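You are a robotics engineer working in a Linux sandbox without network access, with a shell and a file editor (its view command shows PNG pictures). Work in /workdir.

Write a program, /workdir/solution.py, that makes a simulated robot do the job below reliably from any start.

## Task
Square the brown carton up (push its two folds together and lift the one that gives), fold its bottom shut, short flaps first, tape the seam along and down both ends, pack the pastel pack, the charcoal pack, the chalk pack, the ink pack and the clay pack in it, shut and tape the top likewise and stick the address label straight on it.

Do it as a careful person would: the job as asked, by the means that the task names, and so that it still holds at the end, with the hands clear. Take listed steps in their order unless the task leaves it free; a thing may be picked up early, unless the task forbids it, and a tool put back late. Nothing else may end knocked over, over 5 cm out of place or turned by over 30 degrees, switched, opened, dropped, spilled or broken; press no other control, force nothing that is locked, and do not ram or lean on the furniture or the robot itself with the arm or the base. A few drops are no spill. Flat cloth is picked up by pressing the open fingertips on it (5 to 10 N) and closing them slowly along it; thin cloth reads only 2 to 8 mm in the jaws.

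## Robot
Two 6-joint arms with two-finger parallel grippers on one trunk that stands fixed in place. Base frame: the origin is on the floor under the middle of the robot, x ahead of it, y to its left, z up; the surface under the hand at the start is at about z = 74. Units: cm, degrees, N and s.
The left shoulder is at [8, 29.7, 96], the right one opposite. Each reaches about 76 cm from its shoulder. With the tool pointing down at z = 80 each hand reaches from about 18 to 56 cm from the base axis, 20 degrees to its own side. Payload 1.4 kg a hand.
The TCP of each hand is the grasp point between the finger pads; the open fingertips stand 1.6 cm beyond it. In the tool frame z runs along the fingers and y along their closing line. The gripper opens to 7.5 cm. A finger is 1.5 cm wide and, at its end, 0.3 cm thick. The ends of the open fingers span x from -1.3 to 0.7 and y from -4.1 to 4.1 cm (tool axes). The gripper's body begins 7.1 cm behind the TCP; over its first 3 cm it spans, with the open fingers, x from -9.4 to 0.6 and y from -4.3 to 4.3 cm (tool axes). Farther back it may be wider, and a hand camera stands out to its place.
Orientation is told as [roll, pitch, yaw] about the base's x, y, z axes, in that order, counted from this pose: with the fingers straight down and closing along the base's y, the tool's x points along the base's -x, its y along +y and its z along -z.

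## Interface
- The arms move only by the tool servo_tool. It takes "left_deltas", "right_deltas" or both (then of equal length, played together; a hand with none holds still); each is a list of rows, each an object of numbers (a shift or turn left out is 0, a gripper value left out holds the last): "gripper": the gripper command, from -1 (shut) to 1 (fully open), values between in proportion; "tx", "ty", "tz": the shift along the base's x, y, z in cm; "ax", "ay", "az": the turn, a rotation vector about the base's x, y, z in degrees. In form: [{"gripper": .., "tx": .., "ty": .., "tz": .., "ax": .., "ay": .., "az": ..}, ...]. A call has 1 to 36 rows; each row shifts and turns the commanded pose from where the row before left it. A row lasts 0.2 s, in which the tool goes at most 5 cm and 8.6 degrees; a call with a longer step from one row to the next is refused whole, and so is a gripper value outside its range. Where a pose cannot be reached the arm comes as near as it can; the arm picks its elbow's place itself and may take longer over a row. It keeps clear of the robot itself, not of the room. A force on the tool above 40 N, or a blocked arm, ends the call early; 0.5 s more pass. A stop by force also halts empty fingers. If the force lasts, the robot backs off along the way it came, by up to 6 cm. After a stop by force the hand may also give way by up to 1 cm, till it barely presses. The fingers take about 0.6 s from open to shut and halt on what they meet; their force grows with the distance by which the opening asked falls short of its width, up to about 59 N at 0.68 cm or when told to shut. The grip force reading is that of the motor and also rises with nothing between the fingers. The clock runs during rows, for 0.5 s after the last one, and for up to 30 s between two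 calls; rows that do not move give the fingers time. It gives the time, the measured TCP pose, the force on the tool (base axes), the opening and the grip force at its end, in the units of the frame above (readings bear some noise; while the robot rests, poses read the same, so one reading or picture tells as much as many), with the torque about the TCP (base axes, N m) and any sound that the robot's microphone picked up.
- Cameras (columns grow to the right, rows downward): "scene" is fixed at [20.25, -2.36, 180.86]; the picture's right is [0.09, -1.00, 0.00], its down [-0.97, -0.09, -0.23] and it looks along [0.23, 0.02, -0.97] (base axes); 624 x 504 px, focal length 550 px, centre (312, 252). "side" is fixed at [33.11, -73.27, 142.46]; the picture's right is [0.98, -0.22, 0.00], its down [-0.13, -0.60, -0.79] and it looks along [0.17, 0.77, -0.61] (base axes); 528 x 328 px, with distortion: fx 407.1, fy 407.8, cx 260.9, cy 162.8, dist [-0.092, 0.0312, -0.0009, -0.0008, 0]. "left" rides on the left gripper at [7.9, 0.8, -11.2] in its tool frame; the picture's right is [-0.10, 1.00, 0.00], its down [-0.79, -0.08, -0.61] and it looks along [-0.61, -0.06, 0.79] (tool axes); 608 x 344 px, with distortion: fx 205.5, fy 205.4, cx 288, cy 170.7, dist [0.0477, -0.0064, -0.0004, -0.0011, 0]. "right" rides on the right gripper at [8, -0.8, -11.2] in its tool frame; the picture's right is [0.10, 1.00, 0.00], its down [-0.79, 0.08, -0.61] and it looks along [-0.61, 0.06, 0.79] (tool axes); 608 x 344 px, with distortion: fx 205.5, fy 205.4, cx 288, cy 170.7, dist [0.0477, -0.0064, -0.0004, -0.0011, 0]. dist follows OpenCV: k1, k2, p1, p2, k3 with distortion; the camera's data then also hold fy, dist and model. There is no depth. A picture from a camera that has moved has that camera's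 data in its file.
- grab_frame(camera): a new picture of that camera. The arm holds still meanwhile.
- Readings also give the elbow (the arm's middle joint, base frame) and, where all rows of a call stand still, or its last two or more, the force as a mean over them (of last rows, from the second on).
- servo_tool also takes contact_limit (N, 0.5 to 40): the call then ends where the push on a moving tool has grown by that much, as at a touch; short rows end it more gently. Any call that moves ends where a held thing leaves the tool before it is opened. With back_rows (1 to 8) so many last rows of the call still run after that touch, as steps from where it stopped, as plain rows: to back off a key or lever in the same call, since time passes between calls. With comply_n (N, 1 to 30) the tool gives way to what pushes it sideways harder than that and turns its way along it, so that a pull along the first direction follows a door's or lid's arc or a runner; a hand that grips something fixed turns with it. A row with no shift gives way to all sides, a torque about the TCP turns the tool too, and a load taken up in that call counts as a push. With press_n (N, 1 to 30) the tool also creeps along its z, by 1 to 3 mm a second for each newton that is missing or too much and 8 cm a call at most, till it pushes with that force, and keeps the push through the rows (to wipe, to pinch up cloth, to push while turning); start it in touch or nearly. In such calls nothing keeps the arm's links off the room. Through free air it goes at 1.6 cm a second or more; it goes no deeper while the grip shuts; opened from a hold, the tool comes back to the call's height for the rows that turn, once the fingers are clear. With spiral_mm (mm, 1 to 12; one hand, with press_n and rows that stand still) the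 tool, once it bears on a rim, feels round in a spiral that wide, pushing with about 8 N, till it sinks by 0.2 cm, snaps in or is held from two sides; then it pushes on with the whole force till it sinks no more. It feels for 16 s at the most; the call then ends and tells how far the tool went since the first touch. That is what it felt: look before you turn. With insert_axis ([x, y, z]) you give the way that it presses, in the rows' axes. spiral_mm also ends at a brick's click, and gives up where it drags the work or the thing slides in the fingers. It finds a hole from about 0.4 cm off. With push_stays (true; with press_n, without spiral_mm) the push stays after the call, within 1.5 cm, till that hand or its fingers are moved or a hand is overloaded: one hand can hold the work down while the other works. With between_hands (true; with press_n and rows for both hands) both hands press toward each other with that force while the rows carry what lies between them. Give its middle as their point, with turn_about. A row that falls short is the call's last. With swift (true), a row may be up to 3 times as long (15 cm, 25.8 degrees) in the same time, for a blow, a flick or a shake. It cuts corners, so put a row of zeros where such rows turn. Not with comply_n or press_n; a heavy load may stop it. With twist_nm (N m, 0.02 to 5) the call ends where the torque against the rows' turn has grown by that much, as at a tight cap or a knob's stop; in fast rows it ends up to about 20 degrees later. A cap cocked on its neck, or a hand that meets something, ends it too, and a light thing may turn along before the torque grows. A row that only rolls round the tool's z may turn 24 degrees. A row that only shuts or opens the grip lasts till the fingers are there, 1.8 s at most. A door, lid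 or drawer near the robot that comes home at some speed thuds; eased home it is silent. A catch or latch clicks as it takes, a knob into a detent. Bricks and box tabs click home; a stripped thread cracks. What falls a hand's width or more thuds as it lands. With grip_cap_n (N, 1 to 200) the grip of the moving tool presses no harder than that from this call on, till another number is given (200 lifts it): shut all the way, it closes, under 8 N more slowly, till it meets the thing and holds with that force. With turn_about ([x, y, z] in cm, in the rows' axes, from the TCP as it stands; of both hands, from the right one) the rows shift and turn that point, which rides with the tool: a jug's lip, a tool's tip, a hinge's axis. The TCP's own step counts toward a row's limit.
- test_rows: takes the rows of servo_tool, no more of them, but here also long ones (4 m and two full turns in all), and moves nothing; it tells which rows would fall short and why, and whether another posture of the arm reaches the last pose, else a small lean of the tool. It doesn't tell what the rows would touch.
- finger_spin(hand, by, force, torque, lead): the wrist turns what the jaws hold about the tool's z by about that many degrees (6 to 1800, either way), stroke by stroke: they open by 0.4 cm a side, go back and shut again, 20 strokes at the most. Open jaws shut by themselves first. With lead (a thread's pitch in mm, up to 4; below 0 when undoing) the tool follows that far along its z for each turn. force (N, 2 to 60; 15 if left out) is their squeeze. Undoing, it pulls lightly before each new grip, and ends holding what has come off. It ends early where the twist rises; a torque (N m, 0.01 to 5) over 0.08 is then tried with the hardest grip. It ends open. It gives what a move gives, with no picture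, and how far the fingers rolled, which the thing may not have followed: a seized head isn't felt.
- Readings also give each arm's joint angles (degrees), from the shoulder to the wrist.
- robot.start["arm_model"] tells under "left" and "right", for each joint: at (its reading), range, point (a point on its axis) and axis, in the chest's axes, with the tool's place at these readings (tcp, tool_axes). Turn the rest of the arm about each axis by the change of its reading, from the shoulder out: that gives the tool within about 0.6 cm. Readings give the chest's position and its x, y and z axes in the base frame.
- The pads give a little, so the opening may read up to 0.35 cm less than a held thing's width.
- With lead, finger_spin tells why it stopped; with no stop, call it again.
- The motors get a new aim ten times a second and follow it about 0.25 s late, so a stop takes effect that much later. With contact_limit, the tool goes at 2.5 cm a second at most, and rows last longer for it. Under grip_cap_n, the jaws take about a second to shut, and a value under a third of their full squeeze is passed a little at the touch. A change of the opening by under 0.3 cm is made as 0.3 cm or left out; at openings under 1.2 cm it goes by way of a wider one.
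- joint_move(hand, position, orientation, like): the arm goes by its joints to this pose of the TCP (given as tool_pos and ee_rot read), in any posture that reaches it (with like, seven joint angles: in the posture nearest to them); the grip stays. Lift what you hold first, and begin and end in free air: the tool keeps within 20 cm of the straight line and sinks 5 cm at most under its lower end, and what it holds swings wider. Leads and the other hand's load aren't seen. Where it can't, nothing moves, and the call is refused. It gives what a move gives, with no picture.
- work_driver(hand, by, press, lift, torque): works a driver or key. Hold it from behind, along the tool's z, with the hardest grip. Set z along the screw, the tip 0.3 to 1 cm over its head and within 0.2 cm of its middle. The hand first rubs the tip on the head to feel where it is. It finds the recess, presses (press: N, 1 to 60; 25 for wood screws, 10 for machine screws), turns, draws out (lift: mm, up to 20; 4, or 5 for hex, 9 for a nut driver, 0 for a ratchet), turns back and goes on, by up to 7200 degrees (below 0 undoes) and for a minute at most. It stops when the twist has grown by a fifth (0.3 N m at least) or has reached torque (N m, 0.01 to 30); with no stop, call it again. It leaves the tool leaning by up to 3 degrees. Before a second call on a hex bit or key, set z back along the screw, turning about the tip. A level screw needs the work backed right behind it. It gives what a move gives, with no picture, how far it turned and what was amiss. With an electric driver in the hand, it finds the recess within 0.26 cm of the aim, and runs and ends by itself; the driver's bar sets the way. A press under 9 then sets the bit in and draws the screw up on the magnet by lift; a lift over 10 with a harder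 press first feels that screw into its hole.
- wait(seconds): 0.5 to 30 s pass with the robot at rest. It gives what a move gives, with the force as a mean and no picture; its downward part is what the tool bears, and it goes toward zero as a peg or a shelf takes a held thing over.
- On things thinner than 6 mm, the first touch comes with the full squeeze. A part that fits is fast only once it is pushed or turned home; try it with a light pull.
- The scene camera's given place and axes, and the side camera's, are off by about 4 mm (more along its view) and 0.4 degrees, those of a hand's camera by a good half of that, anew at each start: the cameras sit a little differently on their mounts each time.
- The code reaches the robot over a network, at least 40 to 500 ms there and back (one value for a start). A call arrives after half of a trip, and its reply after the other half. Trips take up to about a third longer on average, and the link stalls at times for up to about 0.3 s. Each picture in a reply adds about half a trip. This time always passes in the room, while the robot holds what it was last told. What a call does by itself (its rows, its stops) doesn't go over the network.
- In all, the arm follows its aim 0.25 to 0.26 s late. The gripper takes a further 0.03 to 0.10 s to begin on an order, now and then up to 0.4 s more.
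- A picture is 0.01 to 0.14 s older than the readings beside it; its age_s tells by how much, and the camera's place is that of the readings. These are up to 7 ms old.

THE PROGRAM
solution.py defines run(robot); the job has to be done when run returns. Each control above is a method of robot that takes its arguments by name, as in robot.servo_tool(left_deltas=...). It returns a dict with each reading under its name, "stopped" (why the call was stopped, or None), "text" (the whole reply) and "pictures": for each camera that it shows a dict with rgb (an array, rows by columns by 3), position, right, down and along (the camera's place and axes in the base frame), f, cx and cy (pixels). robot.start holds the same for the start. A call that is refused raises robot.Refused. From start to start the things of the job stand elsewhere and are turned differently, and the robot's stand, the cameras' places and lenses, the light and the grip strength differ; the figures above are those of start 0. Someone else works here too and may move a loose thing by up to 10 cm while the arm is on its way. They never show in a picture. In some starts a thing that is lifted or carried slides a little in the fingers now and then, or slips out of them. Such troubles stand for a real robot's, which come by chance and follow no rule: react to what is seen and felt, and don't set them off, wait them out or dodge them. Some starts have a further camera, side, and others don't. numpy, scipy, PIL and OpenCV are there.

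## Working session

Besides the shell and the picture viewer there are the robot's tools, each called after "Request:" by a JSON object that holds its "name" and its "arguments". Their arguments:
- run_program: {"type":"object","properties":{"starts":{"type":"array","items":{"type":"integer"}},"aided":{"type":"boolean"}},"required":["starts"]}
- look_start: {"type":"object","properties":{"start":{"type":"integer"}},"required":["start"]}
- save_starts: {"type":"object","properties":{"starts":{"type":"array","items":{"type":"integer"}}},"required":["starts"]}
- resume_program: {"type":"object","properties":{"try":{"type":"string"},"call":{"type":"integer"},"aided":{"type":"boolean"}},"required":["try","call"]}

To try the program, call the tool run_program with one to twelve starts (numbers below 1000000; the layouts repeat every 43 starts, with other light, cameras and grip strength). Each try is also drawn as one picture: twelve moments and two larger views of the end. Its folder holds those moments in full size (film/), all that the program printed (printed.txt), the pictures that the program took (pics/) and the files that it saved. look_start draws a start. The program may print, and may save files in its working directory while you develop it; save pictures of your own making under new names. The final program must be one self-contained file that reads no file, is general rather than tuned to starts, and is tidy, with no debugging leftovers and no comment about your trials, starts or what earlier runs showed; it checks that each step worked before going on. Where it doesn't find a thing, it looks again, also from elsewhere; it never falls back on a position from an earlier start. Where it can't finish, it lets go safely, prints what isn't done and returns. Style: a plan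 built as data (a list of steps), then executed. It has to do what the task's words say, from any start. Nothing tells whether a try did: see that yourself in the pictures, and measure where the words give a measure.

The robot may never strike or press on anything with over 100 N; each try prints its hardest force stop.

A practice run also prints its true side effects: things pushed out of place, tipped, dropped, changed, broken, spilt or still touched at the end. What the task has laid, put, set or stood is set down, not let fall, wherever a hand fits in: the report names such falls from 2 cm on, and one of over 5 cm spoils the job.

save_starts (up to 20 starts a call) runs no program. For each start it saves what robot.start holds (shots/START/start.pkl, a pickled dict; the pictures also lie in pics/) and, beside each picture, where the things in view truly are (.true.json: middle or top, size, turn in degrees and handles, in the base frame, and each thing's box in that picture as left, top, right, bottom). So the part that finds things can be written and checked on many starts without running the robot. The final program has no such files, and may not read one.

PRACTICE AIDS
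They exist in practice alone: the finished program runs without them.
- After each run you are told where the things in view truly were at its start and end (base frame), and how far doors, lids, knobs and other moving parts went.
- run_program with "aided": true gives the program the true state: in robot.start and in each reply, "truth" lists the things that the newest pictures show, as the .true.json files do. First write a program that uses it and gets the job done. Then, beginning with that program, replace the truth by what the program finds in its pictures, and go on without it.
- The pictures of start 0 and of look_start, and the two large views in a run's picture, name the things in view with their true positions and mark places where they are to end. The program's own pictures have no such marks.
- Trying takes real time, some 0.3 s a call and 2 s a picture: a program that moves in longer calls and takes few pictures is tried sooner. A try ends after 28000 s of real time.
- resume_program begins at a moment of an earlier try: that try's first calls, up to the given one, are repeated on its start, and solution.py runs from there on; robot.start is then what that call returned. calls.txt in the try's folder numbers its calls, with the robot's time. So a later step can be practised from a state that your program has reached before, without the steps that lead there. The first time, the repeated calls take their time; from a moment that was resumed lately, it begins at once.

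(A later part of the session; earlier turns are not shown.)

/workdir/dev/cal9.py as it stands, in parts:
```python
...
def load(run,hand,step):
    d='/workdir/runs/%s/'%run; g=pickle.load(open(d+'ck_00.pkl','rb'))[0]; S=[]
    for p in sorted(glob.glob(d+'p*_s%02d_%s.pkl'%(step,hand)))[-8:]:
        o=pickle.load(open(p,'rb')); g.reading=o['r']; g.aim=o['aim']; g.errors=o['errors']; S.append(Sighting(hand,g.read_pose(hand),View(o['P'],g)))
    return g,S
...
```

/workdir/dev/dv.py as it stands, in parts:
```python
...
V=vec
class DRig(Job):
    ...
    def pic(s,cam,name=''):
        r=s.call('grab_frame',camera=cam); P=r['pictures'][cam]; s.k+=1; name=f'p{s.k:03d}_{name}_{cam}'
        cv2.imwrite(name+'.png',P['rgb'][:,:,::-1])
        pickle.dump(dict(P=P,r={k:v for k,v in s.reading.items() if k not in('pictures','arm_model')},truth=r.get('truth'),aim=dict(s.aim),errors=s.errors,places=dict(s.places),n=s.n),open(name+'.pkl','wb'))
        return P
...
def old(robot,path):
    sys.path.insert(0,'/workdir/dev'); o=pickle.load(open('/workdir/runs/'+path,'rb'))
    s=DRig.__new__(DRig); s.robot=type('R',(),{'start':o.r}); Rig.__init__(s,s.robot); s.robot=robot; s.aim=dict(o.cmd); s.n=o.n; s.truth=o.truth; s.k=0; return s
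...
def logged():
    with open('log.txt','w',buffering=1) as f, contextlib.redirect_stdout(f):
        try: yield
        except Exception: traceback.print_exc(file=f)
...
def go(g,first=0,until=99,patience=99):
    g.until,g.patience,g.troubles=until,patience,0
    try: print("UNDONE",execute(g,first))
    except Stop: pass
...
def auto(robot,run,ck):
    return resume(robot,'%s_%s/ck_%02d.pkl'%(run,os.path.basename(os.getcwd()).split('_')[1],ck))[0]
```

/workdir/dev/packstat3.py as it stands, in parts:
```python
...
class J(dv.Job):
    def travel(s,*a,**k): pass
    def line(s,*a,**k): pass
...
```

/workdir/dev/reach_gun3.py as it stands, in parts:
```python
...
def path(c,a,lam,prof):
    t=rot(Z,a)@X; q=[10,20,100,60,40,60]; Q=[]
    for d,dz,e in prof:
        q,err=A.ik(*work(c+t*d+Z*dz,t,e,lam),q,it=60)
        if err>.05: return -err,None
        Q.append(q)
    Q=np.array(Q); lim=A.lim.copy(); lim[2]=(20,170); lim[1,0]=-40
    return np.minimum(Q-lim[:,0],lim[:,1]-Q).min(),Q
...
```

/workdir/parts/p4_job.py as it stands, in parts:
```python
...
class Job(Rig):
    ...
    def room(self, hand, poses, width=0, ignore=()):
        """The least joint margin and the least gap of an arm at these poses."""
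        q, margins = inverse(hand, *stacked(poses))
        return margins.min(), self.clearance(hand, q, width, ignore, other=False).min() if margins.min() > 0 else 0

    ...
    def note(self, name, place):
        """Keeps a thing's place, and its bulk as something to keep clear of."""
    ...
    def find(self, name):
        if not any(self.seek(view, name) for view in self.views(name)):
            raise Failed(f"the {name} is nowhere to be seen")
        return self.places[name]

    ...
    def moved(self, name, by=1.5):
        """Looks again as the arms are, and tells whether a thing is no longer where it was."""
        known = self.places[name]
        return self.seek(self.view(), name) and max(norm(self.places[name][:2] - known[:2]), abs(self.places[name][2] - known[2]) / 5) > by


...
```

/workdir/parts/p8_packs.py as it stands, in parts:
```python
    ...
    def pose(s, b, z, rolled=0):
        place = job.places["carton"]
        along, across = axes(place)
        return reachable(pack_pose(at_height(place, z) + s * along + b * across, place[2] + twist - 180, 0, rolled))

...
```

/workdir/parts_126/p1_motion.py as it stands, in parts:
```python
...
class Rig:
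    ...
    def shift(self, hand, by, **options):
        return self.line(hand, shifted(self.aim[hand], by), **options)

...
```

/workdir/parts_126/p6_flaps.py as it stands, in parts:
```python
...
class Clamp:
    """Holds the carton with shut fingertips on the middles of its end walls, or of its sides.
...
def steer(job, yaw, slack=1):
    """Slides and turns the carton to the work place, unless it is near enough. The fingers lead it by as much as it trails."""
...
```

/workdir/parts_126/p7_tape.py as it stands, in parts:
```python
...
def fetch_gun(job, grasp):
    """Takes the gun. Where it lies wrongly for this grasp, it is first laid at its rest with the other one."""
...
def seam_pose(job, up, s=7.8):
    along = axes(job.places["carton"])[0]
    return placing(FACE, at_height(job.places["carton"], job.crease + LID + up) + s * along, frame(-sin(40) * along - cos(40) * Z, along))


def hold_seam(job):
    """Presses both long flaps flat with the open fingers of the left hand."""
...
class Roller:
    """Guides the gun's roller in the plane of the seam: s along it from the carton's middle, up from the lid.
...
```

```bash
cd /workdir; cat parts/p3*; cat dev/cp.py mont.py dev/ed.py; for s in 2 16 37 53 64; do grep -E "CHECKPOINT (11|23) " runs/126_start$s/log.txt | head -2| tr '\n' ' '; echo; done
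```

```text
# ---------------------------------------------------------------- the things; a place is (x, y, yaw)

PACKS = {"pastel": ("orange", vec(8.5, 5.6, 2.4)), "charcoal": ("dark", vec(10, 4, 2.2)),
         "chalk": ("green", vec(8.2, 5.2, 2.8)), "ink": ("blue", vec(6.2, 4.2, 4)), "clay": ("red", vec(7, 4.5, 2.4))}
LABEL, LABEL_Z = vec(11.4, 7.6, 0), 81.5
GUN_Z, ROLL, ROLLER, GUN_WEIGHT_AT = 76.9, vec(13, 2.6, 0), vec(23.5, -3.5, 0), vec(11, 1, 0)
HANDLE = block((0.3, 0, 0), (6.3, 1.15, 1.5))
HALF_LONG, HALF_SHORT, FLAP = 11.2, 7.7, 7.5
FLAPS = ("left", "right", "near", "far")
BOTTOM_UP, UPRIGHT, LID = 91.3, 83.9, 0.55  # the heights of the upper short flaps' creases, and of the shut lid over them


def on(place, local, z=0):
    """Points given in a place's own axes, their heights counted from z."""
    return vec(place[0], place[1], z) + np.asarray(local) @ turn(Z, place[2]).T


def standing(place, size, floor=TABLE):
    return block((place[0], place[1], floor + size[2] / 2), vec(*size) / 2, turn(Z, place[2]))


def disc(centre, radius, low, high):
    return np.array([centre + vec(radius * cos(a), radius * sin(a), z) for a in range(0, 360, 20) for z in (low, high)])


def flat_panels(place):
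    panels = ((7.5, 22, 25.3, 0.2), (-11, 15, 24.5, 0.4), (11, 15, 24.5, 0.8), (-7.5, 22, 25.3, 1.1))
    return [block(on(place, (s, 0, up), TABLE), (long / 2, wide / 2, 0.18), turn(Z, place[2])) for s, long, wide, up in panels]


def flat_shape(place):
    return [corners(panel) for panel in flat_panels(place)]


def gun_handle(place):
    return [on(place, corners(HANDLE), GUN_Z), on(place, disc(ROLL, 3.6, 2.7, 2.8), GUN_Z)]


def gun_roll(place):
    return [on(place, disc(ROLL, 5.3, -2.4, 2.4), GUN_Z)]


def label_shape(place, z=LABEL_Z):
    return [corners(standing(place, LABEL, z))]


def middle(points):
    return points[:, :2].mean(0)


def find_flat(view, near=None):
    """The place of the flat carton; its yaw runs along its length, to the left."""
    weights = view.weights(brown=1, mat=-1)
    spots = [near[:2]] if near is not None else [middle(p) for p in view.patches(TABLE, 60, "brown") if middle(p)[0] < 70]
    starts = [(x + dx, y + dy, yaw) for x, y in spots[:3] for dx in (-4, 0, 4) for dy in (-4, 0, 4) for yaw in range(50, 131, 10)]
    if starts:
        place = view.fit([(flat_shape, weights)], starts, (2, 2, 5))
        rim = on(place, [(21.5 * side, 4 * i, 1) for side in (-1, 1) for i in range(-2, 3)]
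                 + [(5 * i, 15.5 * side, 1) for side in (-1, 1) for i in range(-3, 4)], TABLE)
        if view.share(flat_shape(place), "brown")[0] > 0.85 and np.mean(view.colour_at(rim) == "brown") < 0.2:
            return place
    return None


def axes(place):
    """The ways along the carton to its left end, and across it away from the robot."""
    return turn(Z, place[2]) @ X, turn(Z, place[2]) @ -Y


def tube_shape(place):
    """The walls of the squared carton that lies on a long side; a fourth value is the angle at its corners."""
    along, across = axes(place)
    foot = [at_height(place, TABLE) + side * HALF_LONG * along for side in (-1, 1)]
    ring = foot + [point + 2 * HALF_SHORT * (sin(place[3]) * Z + cos(place[3]) * along) for point in foot[::-1]]
    return [np.array([point + end * across for point in (ring[i - 1], ring[i]) for end in (-12.4, 12.4)]) for i in range(4)]


def carton_shape(place, crease, flaps):
    """The standing carton with its flaps folded by these angles; a fourth value is the angle at its corners."""
    a, b = turn(Z, place[2] + (90 - place[3]) / 2) @ X * HALF_LONG, turn(Z, place[2] + (90 + place[3]) / 2) @ X * HALF_SHORT
    parts, floor = [], []
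    for out, edge, angle in zip((a, -a, b, -b), (b, b, a, a), (flaps[name] for name in FLAPS)):
        rim = at_height(place, crease + 0.2) + out + np.array([edge, -edge])
        inward = -unit(out - edge * (out @ edge) / (edge @ edge))
        floor.append(rim - (crease + 0.2 - TABLE) * Z)
        parts += [np.vstack([rim, floor[-1]]), np.vstack([rim, rim + FLAP * (cos(angle) * Z + sin(angle) * inward)])]
    return parts + [np.vstack(floor)] * (crease == UPRIGHT)


def find_brown(view, shape, near, slack=4):
    """The place and corner angle with which a shape of the carton fits the picture."""
    weights = view.weights(brown=1, orange=0.5, mat=-1)
    expected, scale = np.r_[near[:3], 90], vec(1, 1, 4, slack)
    far = [middle(patch) for patch in view.patches(TABLE + 10, 80, "brown", "orange") if norm(middle(patch) - near[:2]) < 25]
    for starts in ([expected + (x, y, yaw, 0) for x in (-2, 0, 2) for y in (-2, 0, 2) for yaw in (-10, 0, 10)],
                   [(x, y, near[2] + yaw, 90) for x, y in far[:2] for yaw in range(-90, 90, 15)]):
        if starts:
            place = view.fit([(shape, weights)], starts, (1, 1, 4, 4), lambda values: 4 * np.abs((values - expected) / scale).sum())
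            bare, count = view.share(shape(place), "mat")
            brown = view.share(shape(place), "brown", "orange")[0]
            if bare < 0.06 and brown > 0.55 and count > 0.15 * view.outline(shape(place)).sum():
                return place
    return None


def find_pack(view, name, likely, floor=TABLE):
    """The place of a pack that lies flat at a height, at a spot that is likely."""
    colour, size = PACKS[name]

    def shape(place, grown=0):
        return [corners(standing(place, size + (grown, grown, 0), floor))]

    def band(place):
        return [on(place, size * [(x, y, 1) for x in (0.14, 0.42) for y in (-0.46, 0.46)], floor)]

    body = view.weights(-1, **{"grey": 0.3, "white": 0.3, "brown": -0.7, colour: 1})
    layers = [(shape, 1.3 * body), (lambda place: shape(place, 1.6), -0.3 * body), (band, view.weights(white=0.7, **{colour: -0.7}))]
    best, best_mark = None, 0.55
    for x, y in [spot for spot in view.spots(floor + size[2], 4, colour) if likely(spot)][:8]:
        starts = [(x + d * cos(yaw), y + d * sin(yaw), yaw) for yaw in range(0, 360, 20) for d in (0, 1.5, 3)]
        place = view.fit(layers, starts, (1, 1, 8))
        (own, count), (wide, wide_count) = (view.share(shape(place, grown), colour, "white", "grey") for grown in (0, 2.4))
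        spill = (wide * wide_count - own * count) / max(wide_count - count, 1)
        mark = min(own, 3 * view.share(shape(place), colour)[0], 0.2 + view.share(band(place), "white", "grey")[0],
                   1.3 * count / max(view.outline(shape(place)).sum(), 1)) - 0.6 * max(spill - 0.25, 0)
        if mark > best_mark and all(likely(on(place, (side * size[0] / 2, 0, 0))[:2]) for side in (-1, 1)):
            best, best_mark = place, mark
    return best


def find_gun(view, near=None):
    """The place of the tape gun's handle; its yaw points to the nose."""
    layers = [(gun_handle, view.weights(-1, red=1)), (gun_roll, view.weights(-1, red=0.5, orange=1, yellow=0.5, brown=0.4))]
    spots = [middle(patch) for patch in view.patches(GUN_Z + 2, 8, "red")]
    starts = [(*(spot - turn(Z, yaw)[:2] @ part), yaw) for spot in spots for part in (0 * ROLL, ROLL) for yaw in range(-180, 180, 15)]
    starts = starts if near is None else [near] + [start for start in starts if norm(near[:2] - start[:2]) < 14]
    if starts:
        place = view.fit(layers, starts, (1, 1, 5))
        (red, count), (roll, _) = view.share(gun_handle(place)[:1], "red"), view.share(gun_roll(place), "red", "orange", "brown")
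        if red > 0.7 and roll > 0.7 and count > 0.4 * view.outline(gun_handle(place)[:1]).sum() > 0:
            return place
    return None


def find_label(view, z=LABEL_Z, near=None):
    """The place of the address label; its yaw runs along its length."""
    weights = view.weights(-1, white=1, grey=-0.2, dark=-0.5)
    best, best_mark = None, 0.45
    for patch in view.patches(z, 25, "white"):
        x, y = middle(patch)
        if np.ptp(patch, axis=0).max() > 20 or (norm(near[:2] - (x, y)) > 14 if near is not None else not (45 < x < 95 and -45 < y < 5)):
            continue
        place = view.fit([(lambda p: label_shape(p, z), weights)], [(x, y, yaw) for yaw in range(-90, 90, 10)], (1, 1, 5))
        rim = on(place, [(x, y, 0) for x in range(-2, 7) for y in (-4.8, 4.8)], z)
        mark = view.share(label_shape(place, z), "white", "grey")[0] - np.mean(view.colour_at(rim) == "white")
        if mark > best_mark:
            best, best_mark = vec(place[0], place[1], wrap(place[2], 180)), mark
    return best


def find_room(view):
    """The table's front edge, and solids for the wall, its window sill, the board and the cloth."""
    patches = view.patches(TABLE, 40, "mat")
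    if not patches:
        raise Failed("the table is not in view")
    mat = np.vstack([patch for patch in patches if abs(middle(patch)[1] - 5) < 50 and 15 < middle(patch)[0] < 95])
    front, left = np.percentile(mat[:, 0], 0.3), np.percentile(mat[:, 1], 99.8)
    lines = np.arange(0, 31, 3)
    ends = np.array([np.max(mat[abs(mat[:, 1] - y) < 1, 0], initial=55) for y in lines])
    slope = np.median([(ends[j] - ends[i]) / (lines[j] - lines[i]) for j in range(len(lines)) for i in range(j)])
    board = (np.median(ends - slope * lines), 0, -np.degrees(np.arctan(np.clip(slope, -0.3, 0.3))))
    right = max([y for y in range(-20, 0) if view.colour_at(on(board, (3.5, y, 0), TABLE)) == "mat"], default=-20)
    solids = {"wall": block((50, max(left, 40) + 6, 110), (90, 5, 60)), "sill": block((front - 37.5, max(left, 40), 98), (40, 5, 3)),
              "board": block(on(board, (5, right + 30, 95)), (5, 30, 21), turn(Z, board[2]))}
    cloth = [patch for patch in view.patches(TABLE + 2, 25, "yellow") if middle(patch)[1] < -30]
    low, high = np.percentile(cloth[0], (0.5, 99.5), axis=0) if cloth else (vec(35, -70, 76), vec(65, -42, 76))
    solids["cloth"] = block((low + high) / 2, (high - low) / 2 + (0, 0, 3))
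    return front, solids


def around(place, distance):
    return lambda spot: norm(spot - place[:2]) < distance
"""cp.py run call... : picture files of grab_frame calls"""
import sys,glob,os
d='/workdir/runs/%s/'%sys.argv[1]
calls=[int(l.split()[0]) for l in open(d+'calls.txt') if 'grab_frame' in l]
pics=[p for p in sorted(glob.glob(d+'pics/*.png'),key=lambda p:int(os.path.basename(p).split('_')[0])) if not os.path.basename(p).startswith('000')]
M=dict(zip(calls[::-1],pics[::-1]))
for a in sys.argv[2:]:
    n,_,crop=a.partition('@'); k=min(M,key=lambda c:abs(c-int(n))); print(M[k]+('@'+crop if crop else ''),end=' ')
import sys,cv2,numpy as np,glob,os
# usage: mont.py out cols scale files...
out,cols,sc=sys.argv[1],int(sys.argv[2]),float(sys.argv[3])
ims=[]
for f in sys.argv[4:]:
    crop=None
    if '@' in f: f,c=f.split('@'); crop=list(map(int,c.split(',')))
    f=sorted(glob.glob(f))[0]; a=cv2.imread(f)
    if crop: a=a[crop[1]:crop[3],crop[0]:crop[2]]
    a=cv2.resize(a,None,fx=sc,fy=sc,interpolation=cv2.INTER_CUBIC if sc>1 else cv2.INTER_AREA)
    cv2.putText(a,os.path.basename(f)[:-4],(3,14),0,0.45,(0,255,255),1)
    ims.append(a)
H=max(a.shape[0] for a in ims);W=max(a.shape[1] for a in ims)
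rows=(len(ims)+cols-1)//cols
M=np.zeros((rows*H,cols*W,3),np.uint8)
for i,a in enumerate(ims): M[i//cols*H:i//cols*H+a.shape[0],i%cols*W:i%cols*W+a.shape[1]]=a
cv2.imwrite(out,M)
def sub(f,a,b,c=1):
    import glob
    p=glob.glob('/workdir/parts/%s*.py'%f[:2])[0]; s=open(p).read(); assert s.count(a)>=1,(f,a); open(p,'w').write(s.replace(a,b) if c==0 else s.replace(a,b,c))
CHECKPOINT 11 call 243 t 416.8 CHECKPOINT 23 call 702 t 1087.2 
CHECKPOINT 11 call 265 t 474.0 
CHECKPOINT 11 call 252 t 444.0 CHECKPOINT 23 call 735 t 1156.8 
CHECKPOINT 11 call 273 t 454.7 CHECKPOINT 23 call 765 t 1071.3 
CHECKPOINT 11 call 235 t 470.9 CHECKPOINT 23 call 680 t 1223.7 
```

```bash
cd /workdir; cat > solution.py <<'E'
import sys; sys.path.insert(0,'/workdir/dev')
from dv import *
import dv
def run(robot):
    with logged():
        g=job=auto(robot,'126',11)
        steer(job, TAPING_YAW + 2); fetch_gun(job, REVERSED); job.find("carton"); hold_seam(job)
        flaps, job.flaps = job.flaps, dict.fromkeys(FLAPS, 90)
        job.note("carton", job.places["carton"]); job.moved("carton")
        roller = Roller(job)
        job.travel("right", roller.aim(-17.5, 3, 45), hold=2)
        for i,st in enumerate(((-17,3,45),(-17,-2.5,60),(-17,-2.5,76),(-17,3.5,76),(-10,3.5,69),(-5,3.5,69))):
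            roller.go(st,speed=1.5); roller.go(st)
            g.pic('scene','g%d'%i); g.pic('left','g%d'%i)
        job.line("left", seam_pose(job, 0.5, 9.3), seam_pose(job, 3, 11), seam_pose(job, 4, 15), speed=1.5)
        job.shift("left", vec(3, 14, 0))
        roller.go((-5,8,60),speed=2)
        for i,st in enumerate(((0,8,60),(6,8,48),(9,8,38))):
            roller.go(st,speed=1.5); roller.go(st)
            g.pic('scene','h%d'%i)
E
```

```text
(no output)
```

Request:
{"name": "resume_program", "arguments": {"try": "126_start16", "call": 265, "aided": true}}

```text
start 16: the program ran to its end; ended at 583 s after 101 calls; force stops 0; side effects: parcel gun is still touched; picture: runs/129_start16/film.png
truly, at the start (base frame, cm): brown carton middle [50.5, 5.5, 74.2], turned -90.0 degrees; pastel pack middle [38.3, 22.4, 75.2], turned 107.0 degrees; brown carton inside top [46.0, 5.5, 81.8], turned -90.0 degrees; charcoal pack middle [44.0, 35.0, 75.1], turned -93.0 degrees; chalk pack middle [48.6, 22.9, 75.4], turned -11.0 degrees; ink pack middle [53.8, 36.6, 76.0], turned -18.0 degrees; clay pack middle [74.2, 21.0, 75.2], turned -14.0 degrees; address label middle [74.5, -21.0, 81.5], turned -90.0 degrees; brown carton back bottom flap middle [41.6, -9.5, 75.1], turned to 0.0 degrees (shut 90.0, open 0.0); brown carton front bottom flap middle [41.6, 5.5, 74.2], turned to 0.0 degrees (shut 90.0, open 0.0); brown carton right bottom flap middle [42.0, -13.0, 74.4], turned to -0.0 degrees (shut 90.0, open 0.0); brown carton left bottom flap middle [42.0, 9.0, 74.8], turned to 0.0 degrees (shut 90.0, open 0.0); brown carton back wall middle [50.5, -9.5, 75.1], turned to 178.0 degrees (shut 90.0, open 0.0); brown carton right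 wall middle [50.5, -13.0, 74.4], turned to 2.0 degrees (shut 90.0, open 0.0); brown carton left wall middle [50.5, 9.0, 74.8], turned to 2.0 degrees (shut 90.0, open 0.0); brown carton left top flap middle [59.0, 9.0, 74.8], turned to 0.0 degrees (shut 90.0, open 0.0)
truly, at the end (base frame, cm): brown carton middle [46.5, 7.1, 86.6], turned 159.0 degrees; pastel pack middle [37.2, 24.9, 75.2], turned 96.0 degrees; brown carton inside top [43.8, 0.0, 91.1], turned 159.0 degrees; charcoal pack middle [44.0, 35.0, 75.1], turned -93.0 degrees; chalk pack middle [50.6, 27.1, 75.4], turned -5.0 degrees; ink pack middle [53.8, 36.6, 76.0], turned -18.0 degrees; clay pack middle [74.2, 21.0, 75.2], turned -14.0 degrees; address label middle [74.5, -21.0, 81.5], turned -90.0 degrees; red tape gun middle [27.3, 8.0, 110.5], turned -24.0 degrees; brown carton right bottom flap middle [36.6, 2.6, 91.0], turned to 94.4 degrees (shut 90.0, open 0.0); brown carton right wall middle [33.1, 4.1, 86.6], turned to 88.3 degrees (shut 90.0, open 0.0); brown carton front bottom flap middle [45.4, 4.3, 94.0], turned to 53.3 degrees (shut 90.0, open 0.0); brown carton right top flap middle [33.2, 4.1, 78.2], turned to 0.4 degrees (shut 90.0, open 0.0); brown carton back bottom flap middle [41.7, -4.2, 94.0], turned to 53.4 degrees (shut 90.0, open 0.0); brown carton left bottom flap middle [50.5, -2.6, 91.3], turned to 91.1 degrees (shut 90.0, open 0.0); brown carton back wall middle [40.6, -7.1, 86.6], turned to 91.7 degrees (shut 90.0, open 0.0)
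truly, parts that move: brown carton back bottom flap turns from 90 (shut) to 0 (open) degrees: 0 at the start, -1.2 to 90.5 on the way, 53.4 at the end; brown carton front bottom flap turns from 90 (shut) to 0 (open) degrees: 0 at the start, -15.7 to 90.4 on the way, 53.3 at the end; brown carton right bottom flap turns from 90 (shut) to 0 (open) degrees: -0 at the start, -1 to 159.8 on the way, 94.4 at the end; brown carton left bottom flap turns from 90 (shut) to 0 (open) degrees: 0 at the start, 0 to 155 on the way, 91.1 at the end; brown carton back wall turns from 90 (shut) to 0 (open) degrees: 178 at the start, 45 to 178 on the way, 91.7 at the end; brown carton right wall turns from 90 (shut) to 0 (open) degrees: 2 at the start, 2 to 94.9 on the way, 88.3 at the end; brown carton left wall turns from 90 (shut) to 0 (open) degrees: 2 at the start, 2 to 135 on the way, 88.3 at the end; brown carton left top flap turns from 90 (shut) to 0 (open) degrees: 0 at the start, 0 to 0.2 on the way, 0.2 at the end
```

```bash
cd /workdir; grep roller runs/129_start16/log.txt | sed -E 's/ +/ /g' | cut -c1-120 | awk 'NR%2==0 || NR>12'; python3 mont.py v/m.png 3 2.2 $(for f in runs/129_start16/p*_scene.png; do case $f in *_[gh][0-9]_*) echo $f@190,150,430,350;; esac; done)
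```

```text
[315 t545] roller [-17. 3. 45.] [-15. -0.6 0.3] 1.9 None | true [-14.6 -1. 0.1 48.9] F [-2.7 -1.8 -5.9]
[321 t549] roller [-17. -2.5 60. ] [-16. -4.1 1.4] 1.4 None | true [-15.4 -4.5 1. 61.4] F [-2.3 -0.3 -4.4]
[327 t553] roller [-17. -2.5 76. ] [-16.4 -3.5 1.3] 0.6 None | true [-15.7 -4. 0.8 77. ] F [-2.8 -1.1 -5.4]
[333 t557] roller [-17. 3.5 76. ] [-16.4 2.7 1.3] 0.4 None | true [-15.5 2.2 0.6 77.6] F [-2.1 -1.2 -4.8]
[339 t561] roller [-10. 3.5 69. ] [-9.4 1.8 1.8] 0.4 None | true [-8.7 1.2 1.4 70.9] F [ 4.5 2.6 -1.4]
[345 t565] roller [-5. 3.5 69. ] [-4.4 1.8 1.3] 0.5 None | true [-3.8 1.3 1. 70.7] F [ 2.4 1.5 -3. ]
[351 t572] roller [-5. 8. 60.] [-3.8 5.1 2.3] 0.7 None | true [-3.4 4.5 1.9 62.8] F [ 0.1 -0.3 -6. ]
[353 t574] roller [ 0. 8. 60.] [0.5 6.3 1.4] -0.4 None | true [ 1.1 5.7 1.3 61.5] F [ 2.2 2.4 -2. ]
[355 t575] roller [ 0. 8. 60.] [0.4 6.3 1.2] -0.2 None | true [ 1.1 5.7 1. 61.4] F [ 2.9 1.3 -1.7]
[358 t578] roller [ 6. 8. 48.] [7.1 6. 1.1] 0.2 None | true [ 7.4 5.4 1.2 48.8] F [ 0.9 2.4 -2.7]
[360 t579] roller [ 6. 8. 48.] [6.7 6.1 0.9] 0.3 None | true [ 7.2 5.4 1. 48.6] F [ 1.4 3.3 -0.9]
[363 t581] roller [ 9. 8. 38.] [10.1 6.1 1.1] 0.5 None | true [10.1 5.9 1.3 37.9] F [-0.3 2.4 -2.6]
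[365 t582] roller [ 9. 8. 38.] [9.7 6.3 1. ] 0.2 None | true [10.3 5.7 1.3 38.7] F [ 0.1 2. -1.5]
```

View /workdir/v/m.png

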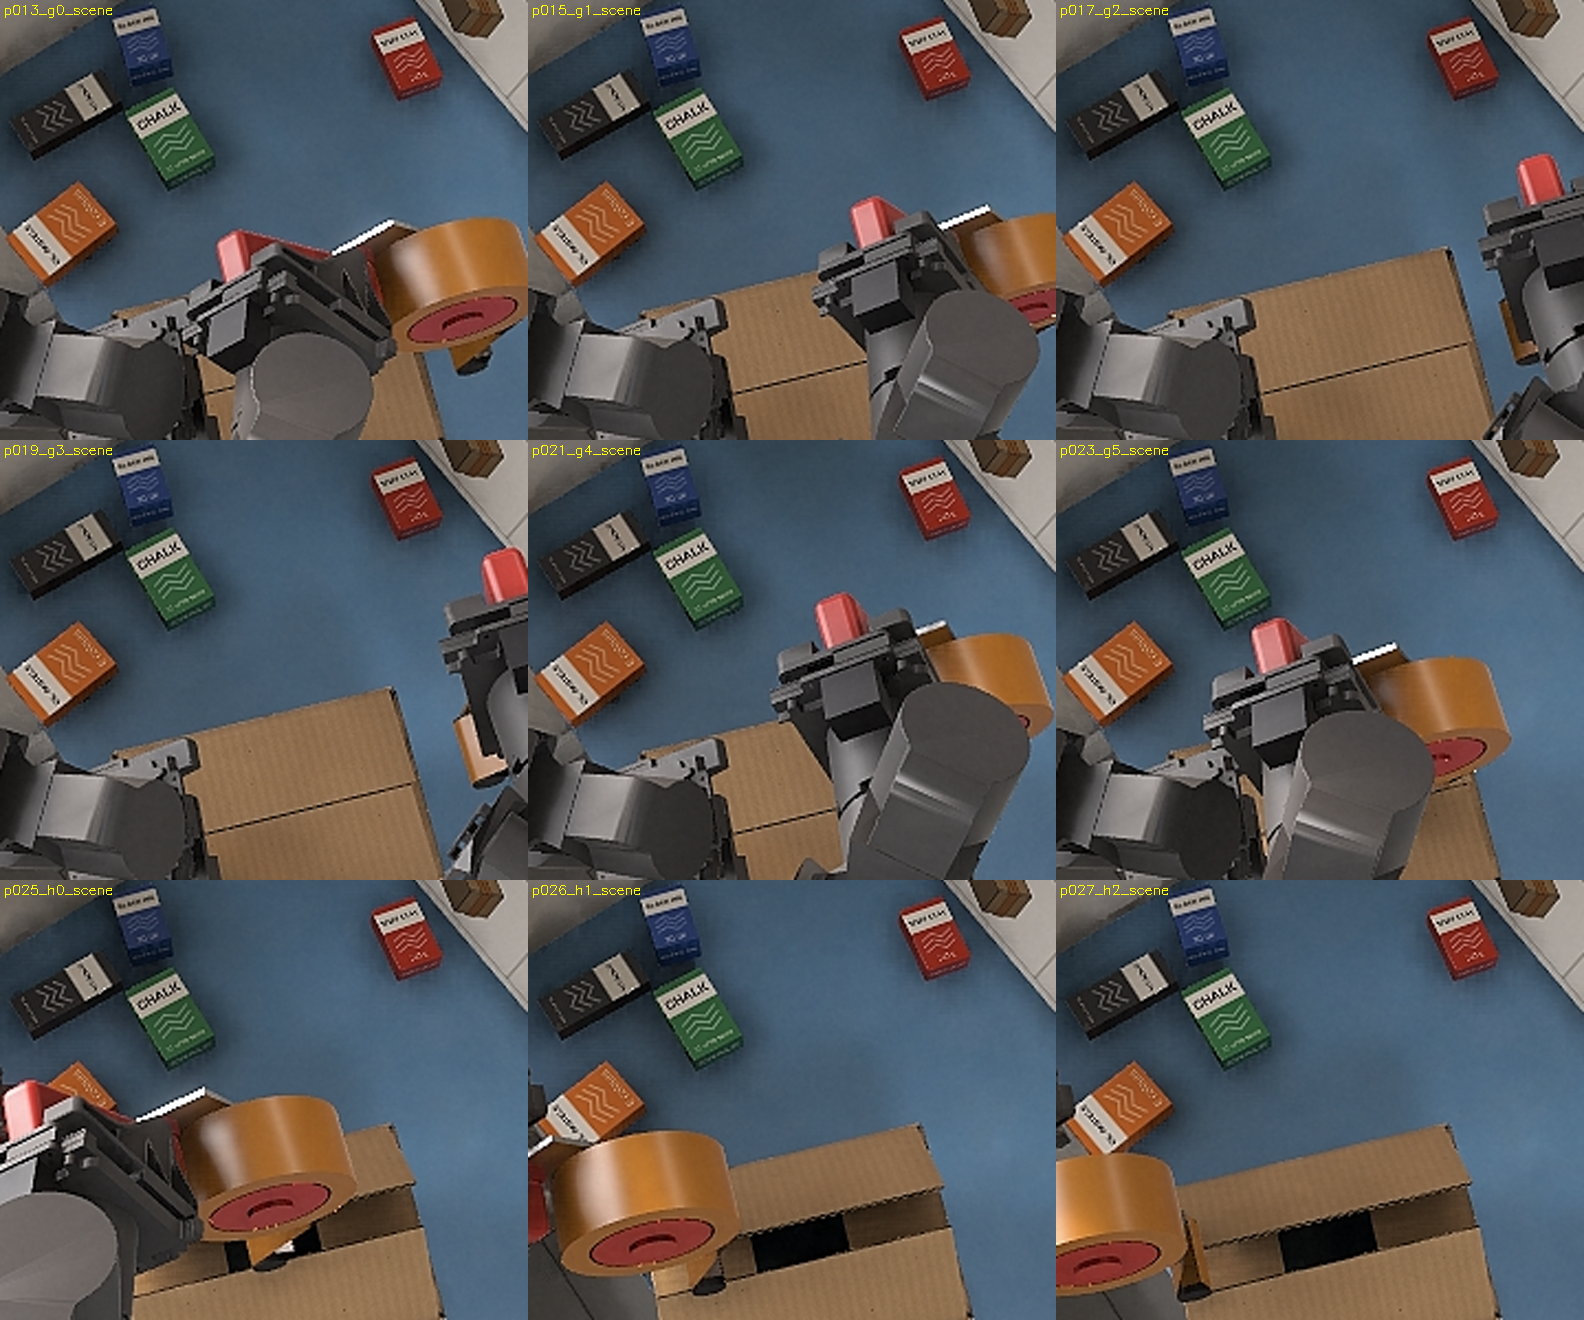

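```bash
cd /workdir; grep -n -A14 -E "^\[9(4[0-9]|5[0-9]|6[0-4]) " runs/126_start2/log.txt | sed -E 's/^[0-9]+[-:]//; s/ +/ /g' | cut -c1-170 | head -32; grep -E "^ *(96[0-4]) " runs/126_start2/calls.txt | cut -c1-200; echo; sed -n '/===== 25/,/===== 24/p' runs/126_start2/log.txt | sed -E 's/ +/ /g; s/ shear.*//' | cut -c1-130 | head -48
```

```text
[940 t1445] seek gun [ 25.6 -46.7 54.5] err [-0.5 -0.5 0.5]
[942 t1449] seek gun [ 24.2 -46.5 54.1] err [-1.9 -0.3 0.1]
[949 t1458] gun taken 2.2 | c [40.9 0.4 79.2] yaw 157 shear 87 bt90 ft90 rb90 rt95
[951 t1460] lifted | handle [ 1.7 -0.8 -0.2] centre-handle [9.4 1.7 0.5]
[952 t1460] seek carton [ 40.4 -0.2 158.4 92.3] err [-0.5 -0.6 1.4] shear 87 bt90 ft90 rb90 rt95
[954 t1464] seek carton [ 40.3 -0.3 158.3 91.6] err [-0.6 -0.7 1.3] shear 87 bt90 ft90 lt100 rb90 rt95
[959 t1470] seam [ 1.4 0.6 -1.1] | c [40.9 0.4 79.2] yaw 157 shear 87 bb90 bt90 fb90 ft90 rb90 rt95
[961 t1471] seam [ 1.7 0.7 -1.3] | c [40.9 0.4 79.2] yaw 157 shear 87 bb90 bt90 fb90 ft90 rb90 rt95
[963 t1473] seam [ 1.7 0.8 -0.7] | c [40.9 0.4 79.2] yaw 157 shear 87 bb90 bt90 fb90 ft90 rb90 rt95
 !! [964] stopped in row 3 (left hand): the force on the tool passed its limit at 40 N (the readings are from after the 
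[964] l t1475.5 p[31.3 4. 86.9] e[ 1.8 -1.7 4.9] r[-3. -4. -1.] m48 F[-2.2 3.1 7.7] w7.47
[964] r t1475.5 p[ 26.4 -42.9 82.2] e[-1.3 -1.2 -2.1] r[-4. 5. 1.] m43 F[-0.3 0.4 -2.7] w2.17
TROUBLE [964] Failed tape:228 > hold_seam:128 > line:264 > follow:261 > play:237
Could not tape the top: the move was stopped: stopped in row 3 (left hand): the force on the tool passed its limit at 40 N (the readings are from after the stop); the com
===== 24 tape the top
[977 t1496] seek carton [ 40.3 -0.2 158. 92.3] err [-0.6 -0.6 1. ] shear 87 bb90 bt90 ft90 rb90 rt95
[978 t1496] seek gun [ 25.1 -47. 57.1] err [-0.6 -0.6 0.1]
[980 t1501] seek gun [ 23.7 -46.8 57.1] err [-2. -0.4 0.1]
[987 t1510] gun taken 2.2 | c [40.9 0.4 79.2] yaw 157 shear 87 bt90 ft90 rb90 rt95
[989 t1512] lifted | handle [ 1.4 -0.9 -0.2] centre-handle [9.3 1.7 0.8]
[990 t1512] seek carton [ 40.4 -0.2 157.9 92.2] err [-0.5 -0.6 0.9] shear 87 bb90 bt90 ft90 rb90 rt95
[992 t1516] seek carton [ 40.3 -0.3 157.9 91.6] err [-0.6 -0.7 0.9] shear 87 bt90 ft90 lt100 rb90 rt95
[997 t1522] seam [ 1.2 0.5 -1. ] | c [40.9 0.4 79.2] yaw 157 shear 87 bb90 bt90 fb90 ft90 rb90 rt95
960 1471.8 s servo_tool
961 1472.1 s grab_frame
962 1473.5 s servo_tool
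963 1473.7 s grab_frame
964 1475.5 s servo_tool

===== 25 check the top's tape
[821 t1228] seek carton [ 40.4 -0.1 156.8 92.8] err [-0.6 -0.6 1.8]
[824 t1236] seek carton [ 40.4 -0.1 156.7 92.6] err [-0.6 -0.6 1.7]
[830 t1244] seek carton [ 40.8 0.1 153.6 92.1] err [-0.6 -0.5 1.6]
[830 t1244] steer 42 True 10 [ 40.4 -0.1 133.8] [ 40.4 -0.1 133.8] [ 40.8 0.1 153.6] 
[832 t1248] seek carton [ 40.9 0.3 152.6 92.7] err [-0.5 -0.5 0.6]
[835 t1254] seek carton [ 40.9 0.2 153. 92.4] err [-0.5 -0.6 1. ]
[841 t1262] seek carton [ 41.1 0.7 151. 92.6] err [-0.5 -0.5 -0. ]
[841 t1262] steer 42 True 10 [ 40.8 0.2 130.8] [ 40.8 0.2 130.8] [ 41.1 0.7 151. ] 
[843 t1265] seek carton [ 41.1 0.6 151. 92.3] err [-0.5 -0.5 0. ]
[846 t1271] seek carton [ 41.1 0.6 151.1 92.3] err [-0.5 -0.5 0.1]
[852 t1280] seek carton [ 41.3 1. 151.2 92.2] err [-0.5 -0.5 0.2]
[852 t1280] steer 42 True 10 [ 40.9 0.4 129.7] [ 40.9 0.4 129.7] [ 41.3 1. 151.2] 
[854 t1283] seek carton [ 41.3 1. 150.9 92.5] err [-0.5 -0.5 0.9]
[857 t1294] seek carton [ 41.3 0.9 151.3 91.9] err [-0.5 -0.5 1.3]
 !! [858] ["left hand out of reach, approached as far as the arm can: row 2 (row 2: the arm would meet the robot's body; short by 
 !! [859] ["left hand out of reach, approached as far as the arm can: row 1 (row 1: the arm would meet the robot's body; short by 
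[865 t1308] seek carton [47.1 -0.9 80.2 92.1] err [-0.5 -0.6 2.2]
[865 t1308] steer 50.0 False 10 [40.5 0. 80. ] [40.5 0. 80. ] [47.1 -0.9 80.2] 
[867 t1311] seek carton [47.6 -1.1 76.4 91.5] err [-0.6 -0.7 1.4]
[871 t1320] seek carton [47.7 -1.1 76.2 91.7] err [-0.5 -0.6 1.2]
[877 t1328] seek carton [42.5 -0.5 79.9 91.2] err [-0.5 -0.6 0.9]
[877 t1328] steer 42 False 10 [40.5 0. 80. ] [40.5 0. 80. ] [42.5 -0.5 79.9] 
[879 t1331] seek carton [40.7 -0.1 80.4 91.5] err [-0.6 -0.6 1.4]
[879 t1331] steer 42 False 10 [40.5 0. 80. ] [38.9 0.4 80. ] [40.7 -0.1 80.4] 
TROUBLE [880] Failed check_tape:266 > steer:286
Could not check the top's tape: the carton would not follow the fingers
===== 25 check the top's tape
[886 t1344] seek carton [40.7 -0.2 80.2 91.5] err [-0.6 -0.6 1.2]
[888 t1349] left [43. 41. 42. 46. 46. 45. 43. 41. 36.] 
[890 t1355] right [55. 57. 53. 46. 44. 46. 44. 45. 52.] 
[891 t1355] tape [59. 56.9 57.4 56.3 55.8 54.1 51.5 48.1 41.6 -0.7] 
TROUBLE [891] Failed check_tape:273
Could not check the top's tape: the tape does not cover the seam
===== 24 tape the top
```

```bash
cd /workdir/dev; cat > q1.py <<'E'
import pickle,glob,re,numpy as np,sys
for d in sorted(glob.glob('/workdir/runs/%s_*'%sys.argv[1])):
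    ns=[int(m) for m in re.findall(r'\[(\d+) t\d+\] lid',open(d+'/log.txt').read())]
    out=[]
    for f in sorted(glob.glob(d+'/p*_s[12][24]_scene.pkl')):
        o=pickle.load(open(f,'rb'))
        if o['n'] in ns: out.append(np.round(o['r']['left_force']))
    print(d[-8:],out)
E
python3 q1.py 126; cd ..; for s in 7 30 37 48 53 64 69 78; do echo == $s; awk '/^=====/{st=$2} /\] steer/{print st,$3,$4,$5,$0}' runs/126_start$s/log.txt | sed -E 's/\[[0-9]+ t[0-9]+\] steer [^[]*//; s/ +/ /g; s/\[ /[/g' | cut -c1-100; done | awk '/==/{print;next} {n=split($0,a,"]"); print a[1] "]" a[3] "]"}' | head -120
```

```text
_start16 [array([-7.,  5., 22.])]
6_start2 [array([-8.,  5., 24.]), array([-8.,  7., 28.])]
6_start3 []
_start30 [array([-7.,  6., 24.])]
_start37 [array([-8.,  4., 21.]), array([-9.,  8., 29.]), array([-11.,  11.,  36.])]
_start48 [array([-7.,  5., 22.])]
_start53 [array([-9.,  6., 24.]), array([-7.,  7., 26.]), array([-12.,  10.,  33.])]
_start64 [array([-9.,  5., 25.]), array([-8.,  8., 28.])]
_start69 [array([-7.,  4., 22.]), array([-9.,  5., 28.])]
6_start7 [array([-6.,  4., 21.])]
_start78 [array([-8.,  6., 24.])]
_start79 []
== 7
10 steer 50.0 False [40.5 0. 153. ] [41.3 1.3 147.7]
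13 steer 50.0 False [40.5 0. 90. ] [44.5 0. 90.7]
13 steer 42 False [40.5 0. 90. ] [41.5 0.1 90. ]
== 30
10 steer 50.0 False [40.5 0. 153. ] [41.3 1.6 149. ]
13 steer 50.0 False [40.5 0. 90. ] [44.1 0.3 88.3]
13 steer 42 False [40.5 0. 90. ] [40.9 0. 90.2]
== 37
10 steer 50.0 False [40.5 0. 153. ] [39.9 -1. 149.3]
13 steer 50.0 False [40.5 0. 90. ] [43.8 0.3 91.6]
13 steer 42 False [40.5 0. 90. ] [41.5 0.2 89.9]
22 steer 50.0 False [40. -0. 130.2] [38.2 -1.6 122.4]
22 steer 50.0 False [39.6 -0.6 140.7] [38.7 -2.5 131.2]
22 steer 50.0 False [39.3 -1.7 137.9] [39.1 -2.3 133. ]
22 steer 42 True [40.5 0. 153. ] [40.7 -0.1 152.3]
25 steer 50.0 False [40.5 0. 80. ] [46.1 -0.7 79.7]
25 steer 42 False [40.5 0. 80. ] [41.7 0.1 80.7]
24 steer 50.0 False [41. 0. 125.2] [38.9 -1.5 116. ]
24 steer 50.0 False [39.9 -0.6 139.3] [39.7 -0.9 130.6]
24 steer 42 True [40.5 0. 155. ] [40.6 -0.1 154.5]
== 48
10 steer 50.0 False [40.5 0. 153. ] [41.1 1. 150.9]
13 steer 50.0 False [40.5 0. 90. ] [43.6 0.4 91.6]
13 steer 42 False [40.5 0. 90. ] [41.3 0.3 89.2]
== 53
10 steer 52.4 False [42. 0. 153.] [42.1 1.1 151.3]
13 steer 52.4 False [42. 0. 90.] [46.3 0.3 88.7]
13 steer 42 False [42. 0. 90.] [43. 0.2 91.4]
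22 steer 52.4 False [42. 0. 153.] [41.7 0.2 146.6]
24 steer 42 True [42. 0. 155.] [42.2 0.2 153.3]
25 steer 52.4 False [42. 0. 80.] [48.7 -1.1 79.1]
25 steer 42 False [42. 0. 80.] [43.5 0.2 80. ]
25 steer 42 False [42. 0. 80.] [42.4 0.1 81.3]
24 steer 52.4 False [42. 0. 155.] [44.2 3.2 146.2]
24 steer 42 True [42. 0. 155.] [43.1 0.4 165.5]
24 steer 42 True [42. 0. 155.] [42.6 0.3 162.2]
24 steer 42 True [42. 0. 155.] [41.9 0. 159. ]
24 steer 42 True [42. 0. 155.] [42. 0.1 159.6]
24 steer 42 True [42. 0. 155.] [42.3 0. 156.3]
25 steer 52.4 False [42. 0. 80.] [49.1 -0.9 80.3]
25 steer 52.4 False [42. 0. 80.] [52.2 -0.3 75. ]
25 steer 52.4 False [42. 0. 80.] [53.6 -0.6 72.1]
25 steer 42 False [42. 0. 80.] [43.2 -0. 85.3]
25 steer 42 False [42. 0. 80.] [42.1 0. 79.5]
== 64
10 steer 50.0 False [40.5 0. 153. ] [41. 2.1 147.4]
13 steer 50.0 False [40.5 0. 90. ] [42.9 0.4 89.2]
22 steer 50.0 False [39.5 -0.2 128. ] [40.5 0.3 120.2]
22 steer 42 True [40.5 0. 153. ] [40.9 -0.1 154.4]
25 steer 42 True [41.7 -0.9 135.4] [42.3 -1.1 154.3]
25 steer 42 True [41.7 -0.9 135.4] [42.3 -0.8 146.5]
25 steer 42 True [41.7 -0.9 135.4] [42.1 -1. 144.7]
25 steer 42 True [41.7 -0.9 135.4] [41.9 -1.1 143.6]
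25 steer 50.0 False [40.5 0. 80. ] [43.9 -0.1 85.6]
== 69
10 steer 54.8 False [43. 0. 153.] [42.6 0.2 151.1]
13 steer 54.8 False [43. 0. 90.] [46.7 0.3 91.4]
13 steer 42 False [43. 0. 90.] [44.3 0.5 91.4]
13 steer 42 False [43. 0. 90.] [43.2 0.1 88.9]
22 steer 54.8 False [43. 0. 153.] [41.4 -0.9 143.8]
22 steer 42 True [43. 0. 153.] [43.1 -0. 152.5]
25 steer 54.8 False [43. 0. 80.] [48. -0.4 80. ]
25 steer 42 False [43. 0. 80.] [44. 0.2 80.8]
== 78
10 steer 50.0 False [40.5 0. 153. ] [41.1 1.7 146.2]
12 steer 42 True [40.5 0. 155. ] [40.6 0.1 157.4]
13 steer 50.0 False [40.5 0. 90. ] [44.3 0.4 90.2]
13 steer 42 False [40.5 0. 90. ] [40.6 0.3 89.8]
```

```bash
cd /workdir/dev; export OMP_NUM_THREADS=1; cat > q2.py <<'E'
from dv import *
g,_=pickle.load(open('/workdir/runs/126_start2/ck_24.pkl','rb'))
g.errors=dict.fromkeys(SIDE,np.zeros(9))
for lean,roll,swing in ((50,10,10),(50,10,25),(50,10,40),(50,10,-10),(46,10,10),(46,10,25),(46,30,25),(42,70,10),(42,70,25),(42,70,40),(42,40,25)):
    c=Clamp(g,g.crease-2.5,lean,roll,8,swing); print((lean,roll,swing),end=' ')
    for place in ((40.4,0,157),(41.7,-1,160),(43,-1,160),(45,-2,160),(42,0,140),(42,0,125),(44,0,112),(48,0,80)):
        r=[g.room(h,[c.pose(h,V(*place),off) for off in (0,2.5)],0,('carton',*PACKS)) for h in SIDE]
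        print('%3d/%4.1f,%3d/%3.0f|'%(*r[0],r[1][0],min(r[1][1],9)),end='')
    print()
E
python3 q2.py
```

```text
(50, 10, 10)  13/-1.9, 13/  0| 17/-0.9,  9/  0| 19/ 0.4,  6/  0| 24/ 2.4,  1/  0| 14/ 1.9, 15/  1| 17/ 4.6, 22/  3| 30/ 4.4, 23/  3| 20/ 3.5, 44/  2|
(50, 10, 25)  11/-2.3, 27/  0| 16/-1.3, 23/ -0| 17/-0.0, 20/ -0| 21/ 2.0, 15/ -0| 10/ 1.5, 29/  1| 11/ 3.5, 36/  4| 20/ 4.5, 33/  4| 31/ 3.6, 41/  1|
(50, 10, 40)  11/-2.6, 40/  0| 15/-1.6, 36/ -1| 16/-0.3, 33/ -1| 20/ 1.7, 28/ -1|  7/ 1.2, 39/  1|  6/ 1.9, 36/  4| 12/ 4.2, 33/  4| 31/ 3.7, 30/  1|
(50, 10, -10)  17/-1.2, -5/  0| 21/-0.2, -9/  0| 23/ 1.1,-13/  0| 28/ 3.1,-17/  0| 21/ 2.6, -3/  0| 27/ 4.5,  3/  3| 42/ 4.0,  5/  4|  2/ 4.0, 30/  2|
(46, 10, 10)  17/-2.0, 13/  1| 21/-0.9,  9/  1| 23/ 0.4,  6/  1| 28/ 2.4,  1/  1| 18/ 1.8, 15/  2| 20/ 4.6, 22/  3| 33/ 4.4, 24/  3| 21/ 3.5, 46/  3|
(46, 10, 25)  15/-2.6, 27/  1| 19/-1.6, 24/  1| 21/-0.3, 21/  1| 25/ 1.7, 16/  1| 13/ 1.2, 30/  2| 14/ 3.9, 37/  4| 22/ 4.5, 36/  4| 34/ 3.6, 42/  2|
(46, 30, 25)  14/-4.6, 24/  3| 19/-3.6, 20/  2| 20/-2.3, 17/  1| 25/-0.3, 12/  0| 13/-0.9, 26/  3| 15/ 1.9, 33/  4| 25/ 4.5, 35/  3| 32/ 3.6, 46/  2|
(42, 70, 10)  17/-0.7,  4/  3| 21/-0.7,  0/  3| 23/-0.7, -2/  0| 28/-0.4, -7/  0| 20/-0.6,  6/  3| 24/ 1.3, 13/  3| 40/ 4.1, 15/  3| 13/ 3.6, 38/  4|
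(42, 70, 25)  14/-3.3, 18/  3| 18/-3.3, 14/  3| 20/-3.3, 11/  3| 25/-2.7,  7/  3| 14/-3.2, 21/  3| 16/-0.5, 28/  3| 29/ 4.4, 30/  4| 27/ 3.5, 51/  4|
(42, 70, 40)  12/-6.3, 32/  3| 17/-6.3, 28/  3| 18/-5.3, 25/  3| 22/-3.3, 21/  3| 10/-3.8, 35/  3| 10/-1.1, 42/  2| 19/ 4.4, 44/  1| 41/ 3.6, 38/  4|
(42, 40, 25)  17/-4.5, 22/  3| 22/-4.5, 19/  3| 23/-3.3, 15/  3| 28/-1.3, 11/  2| 17/-1.8, 25/  3| 18/ 0.9, 32/  4| 28/ 4.5, 34/  3| 32/ 3.5, 48/  3|
```

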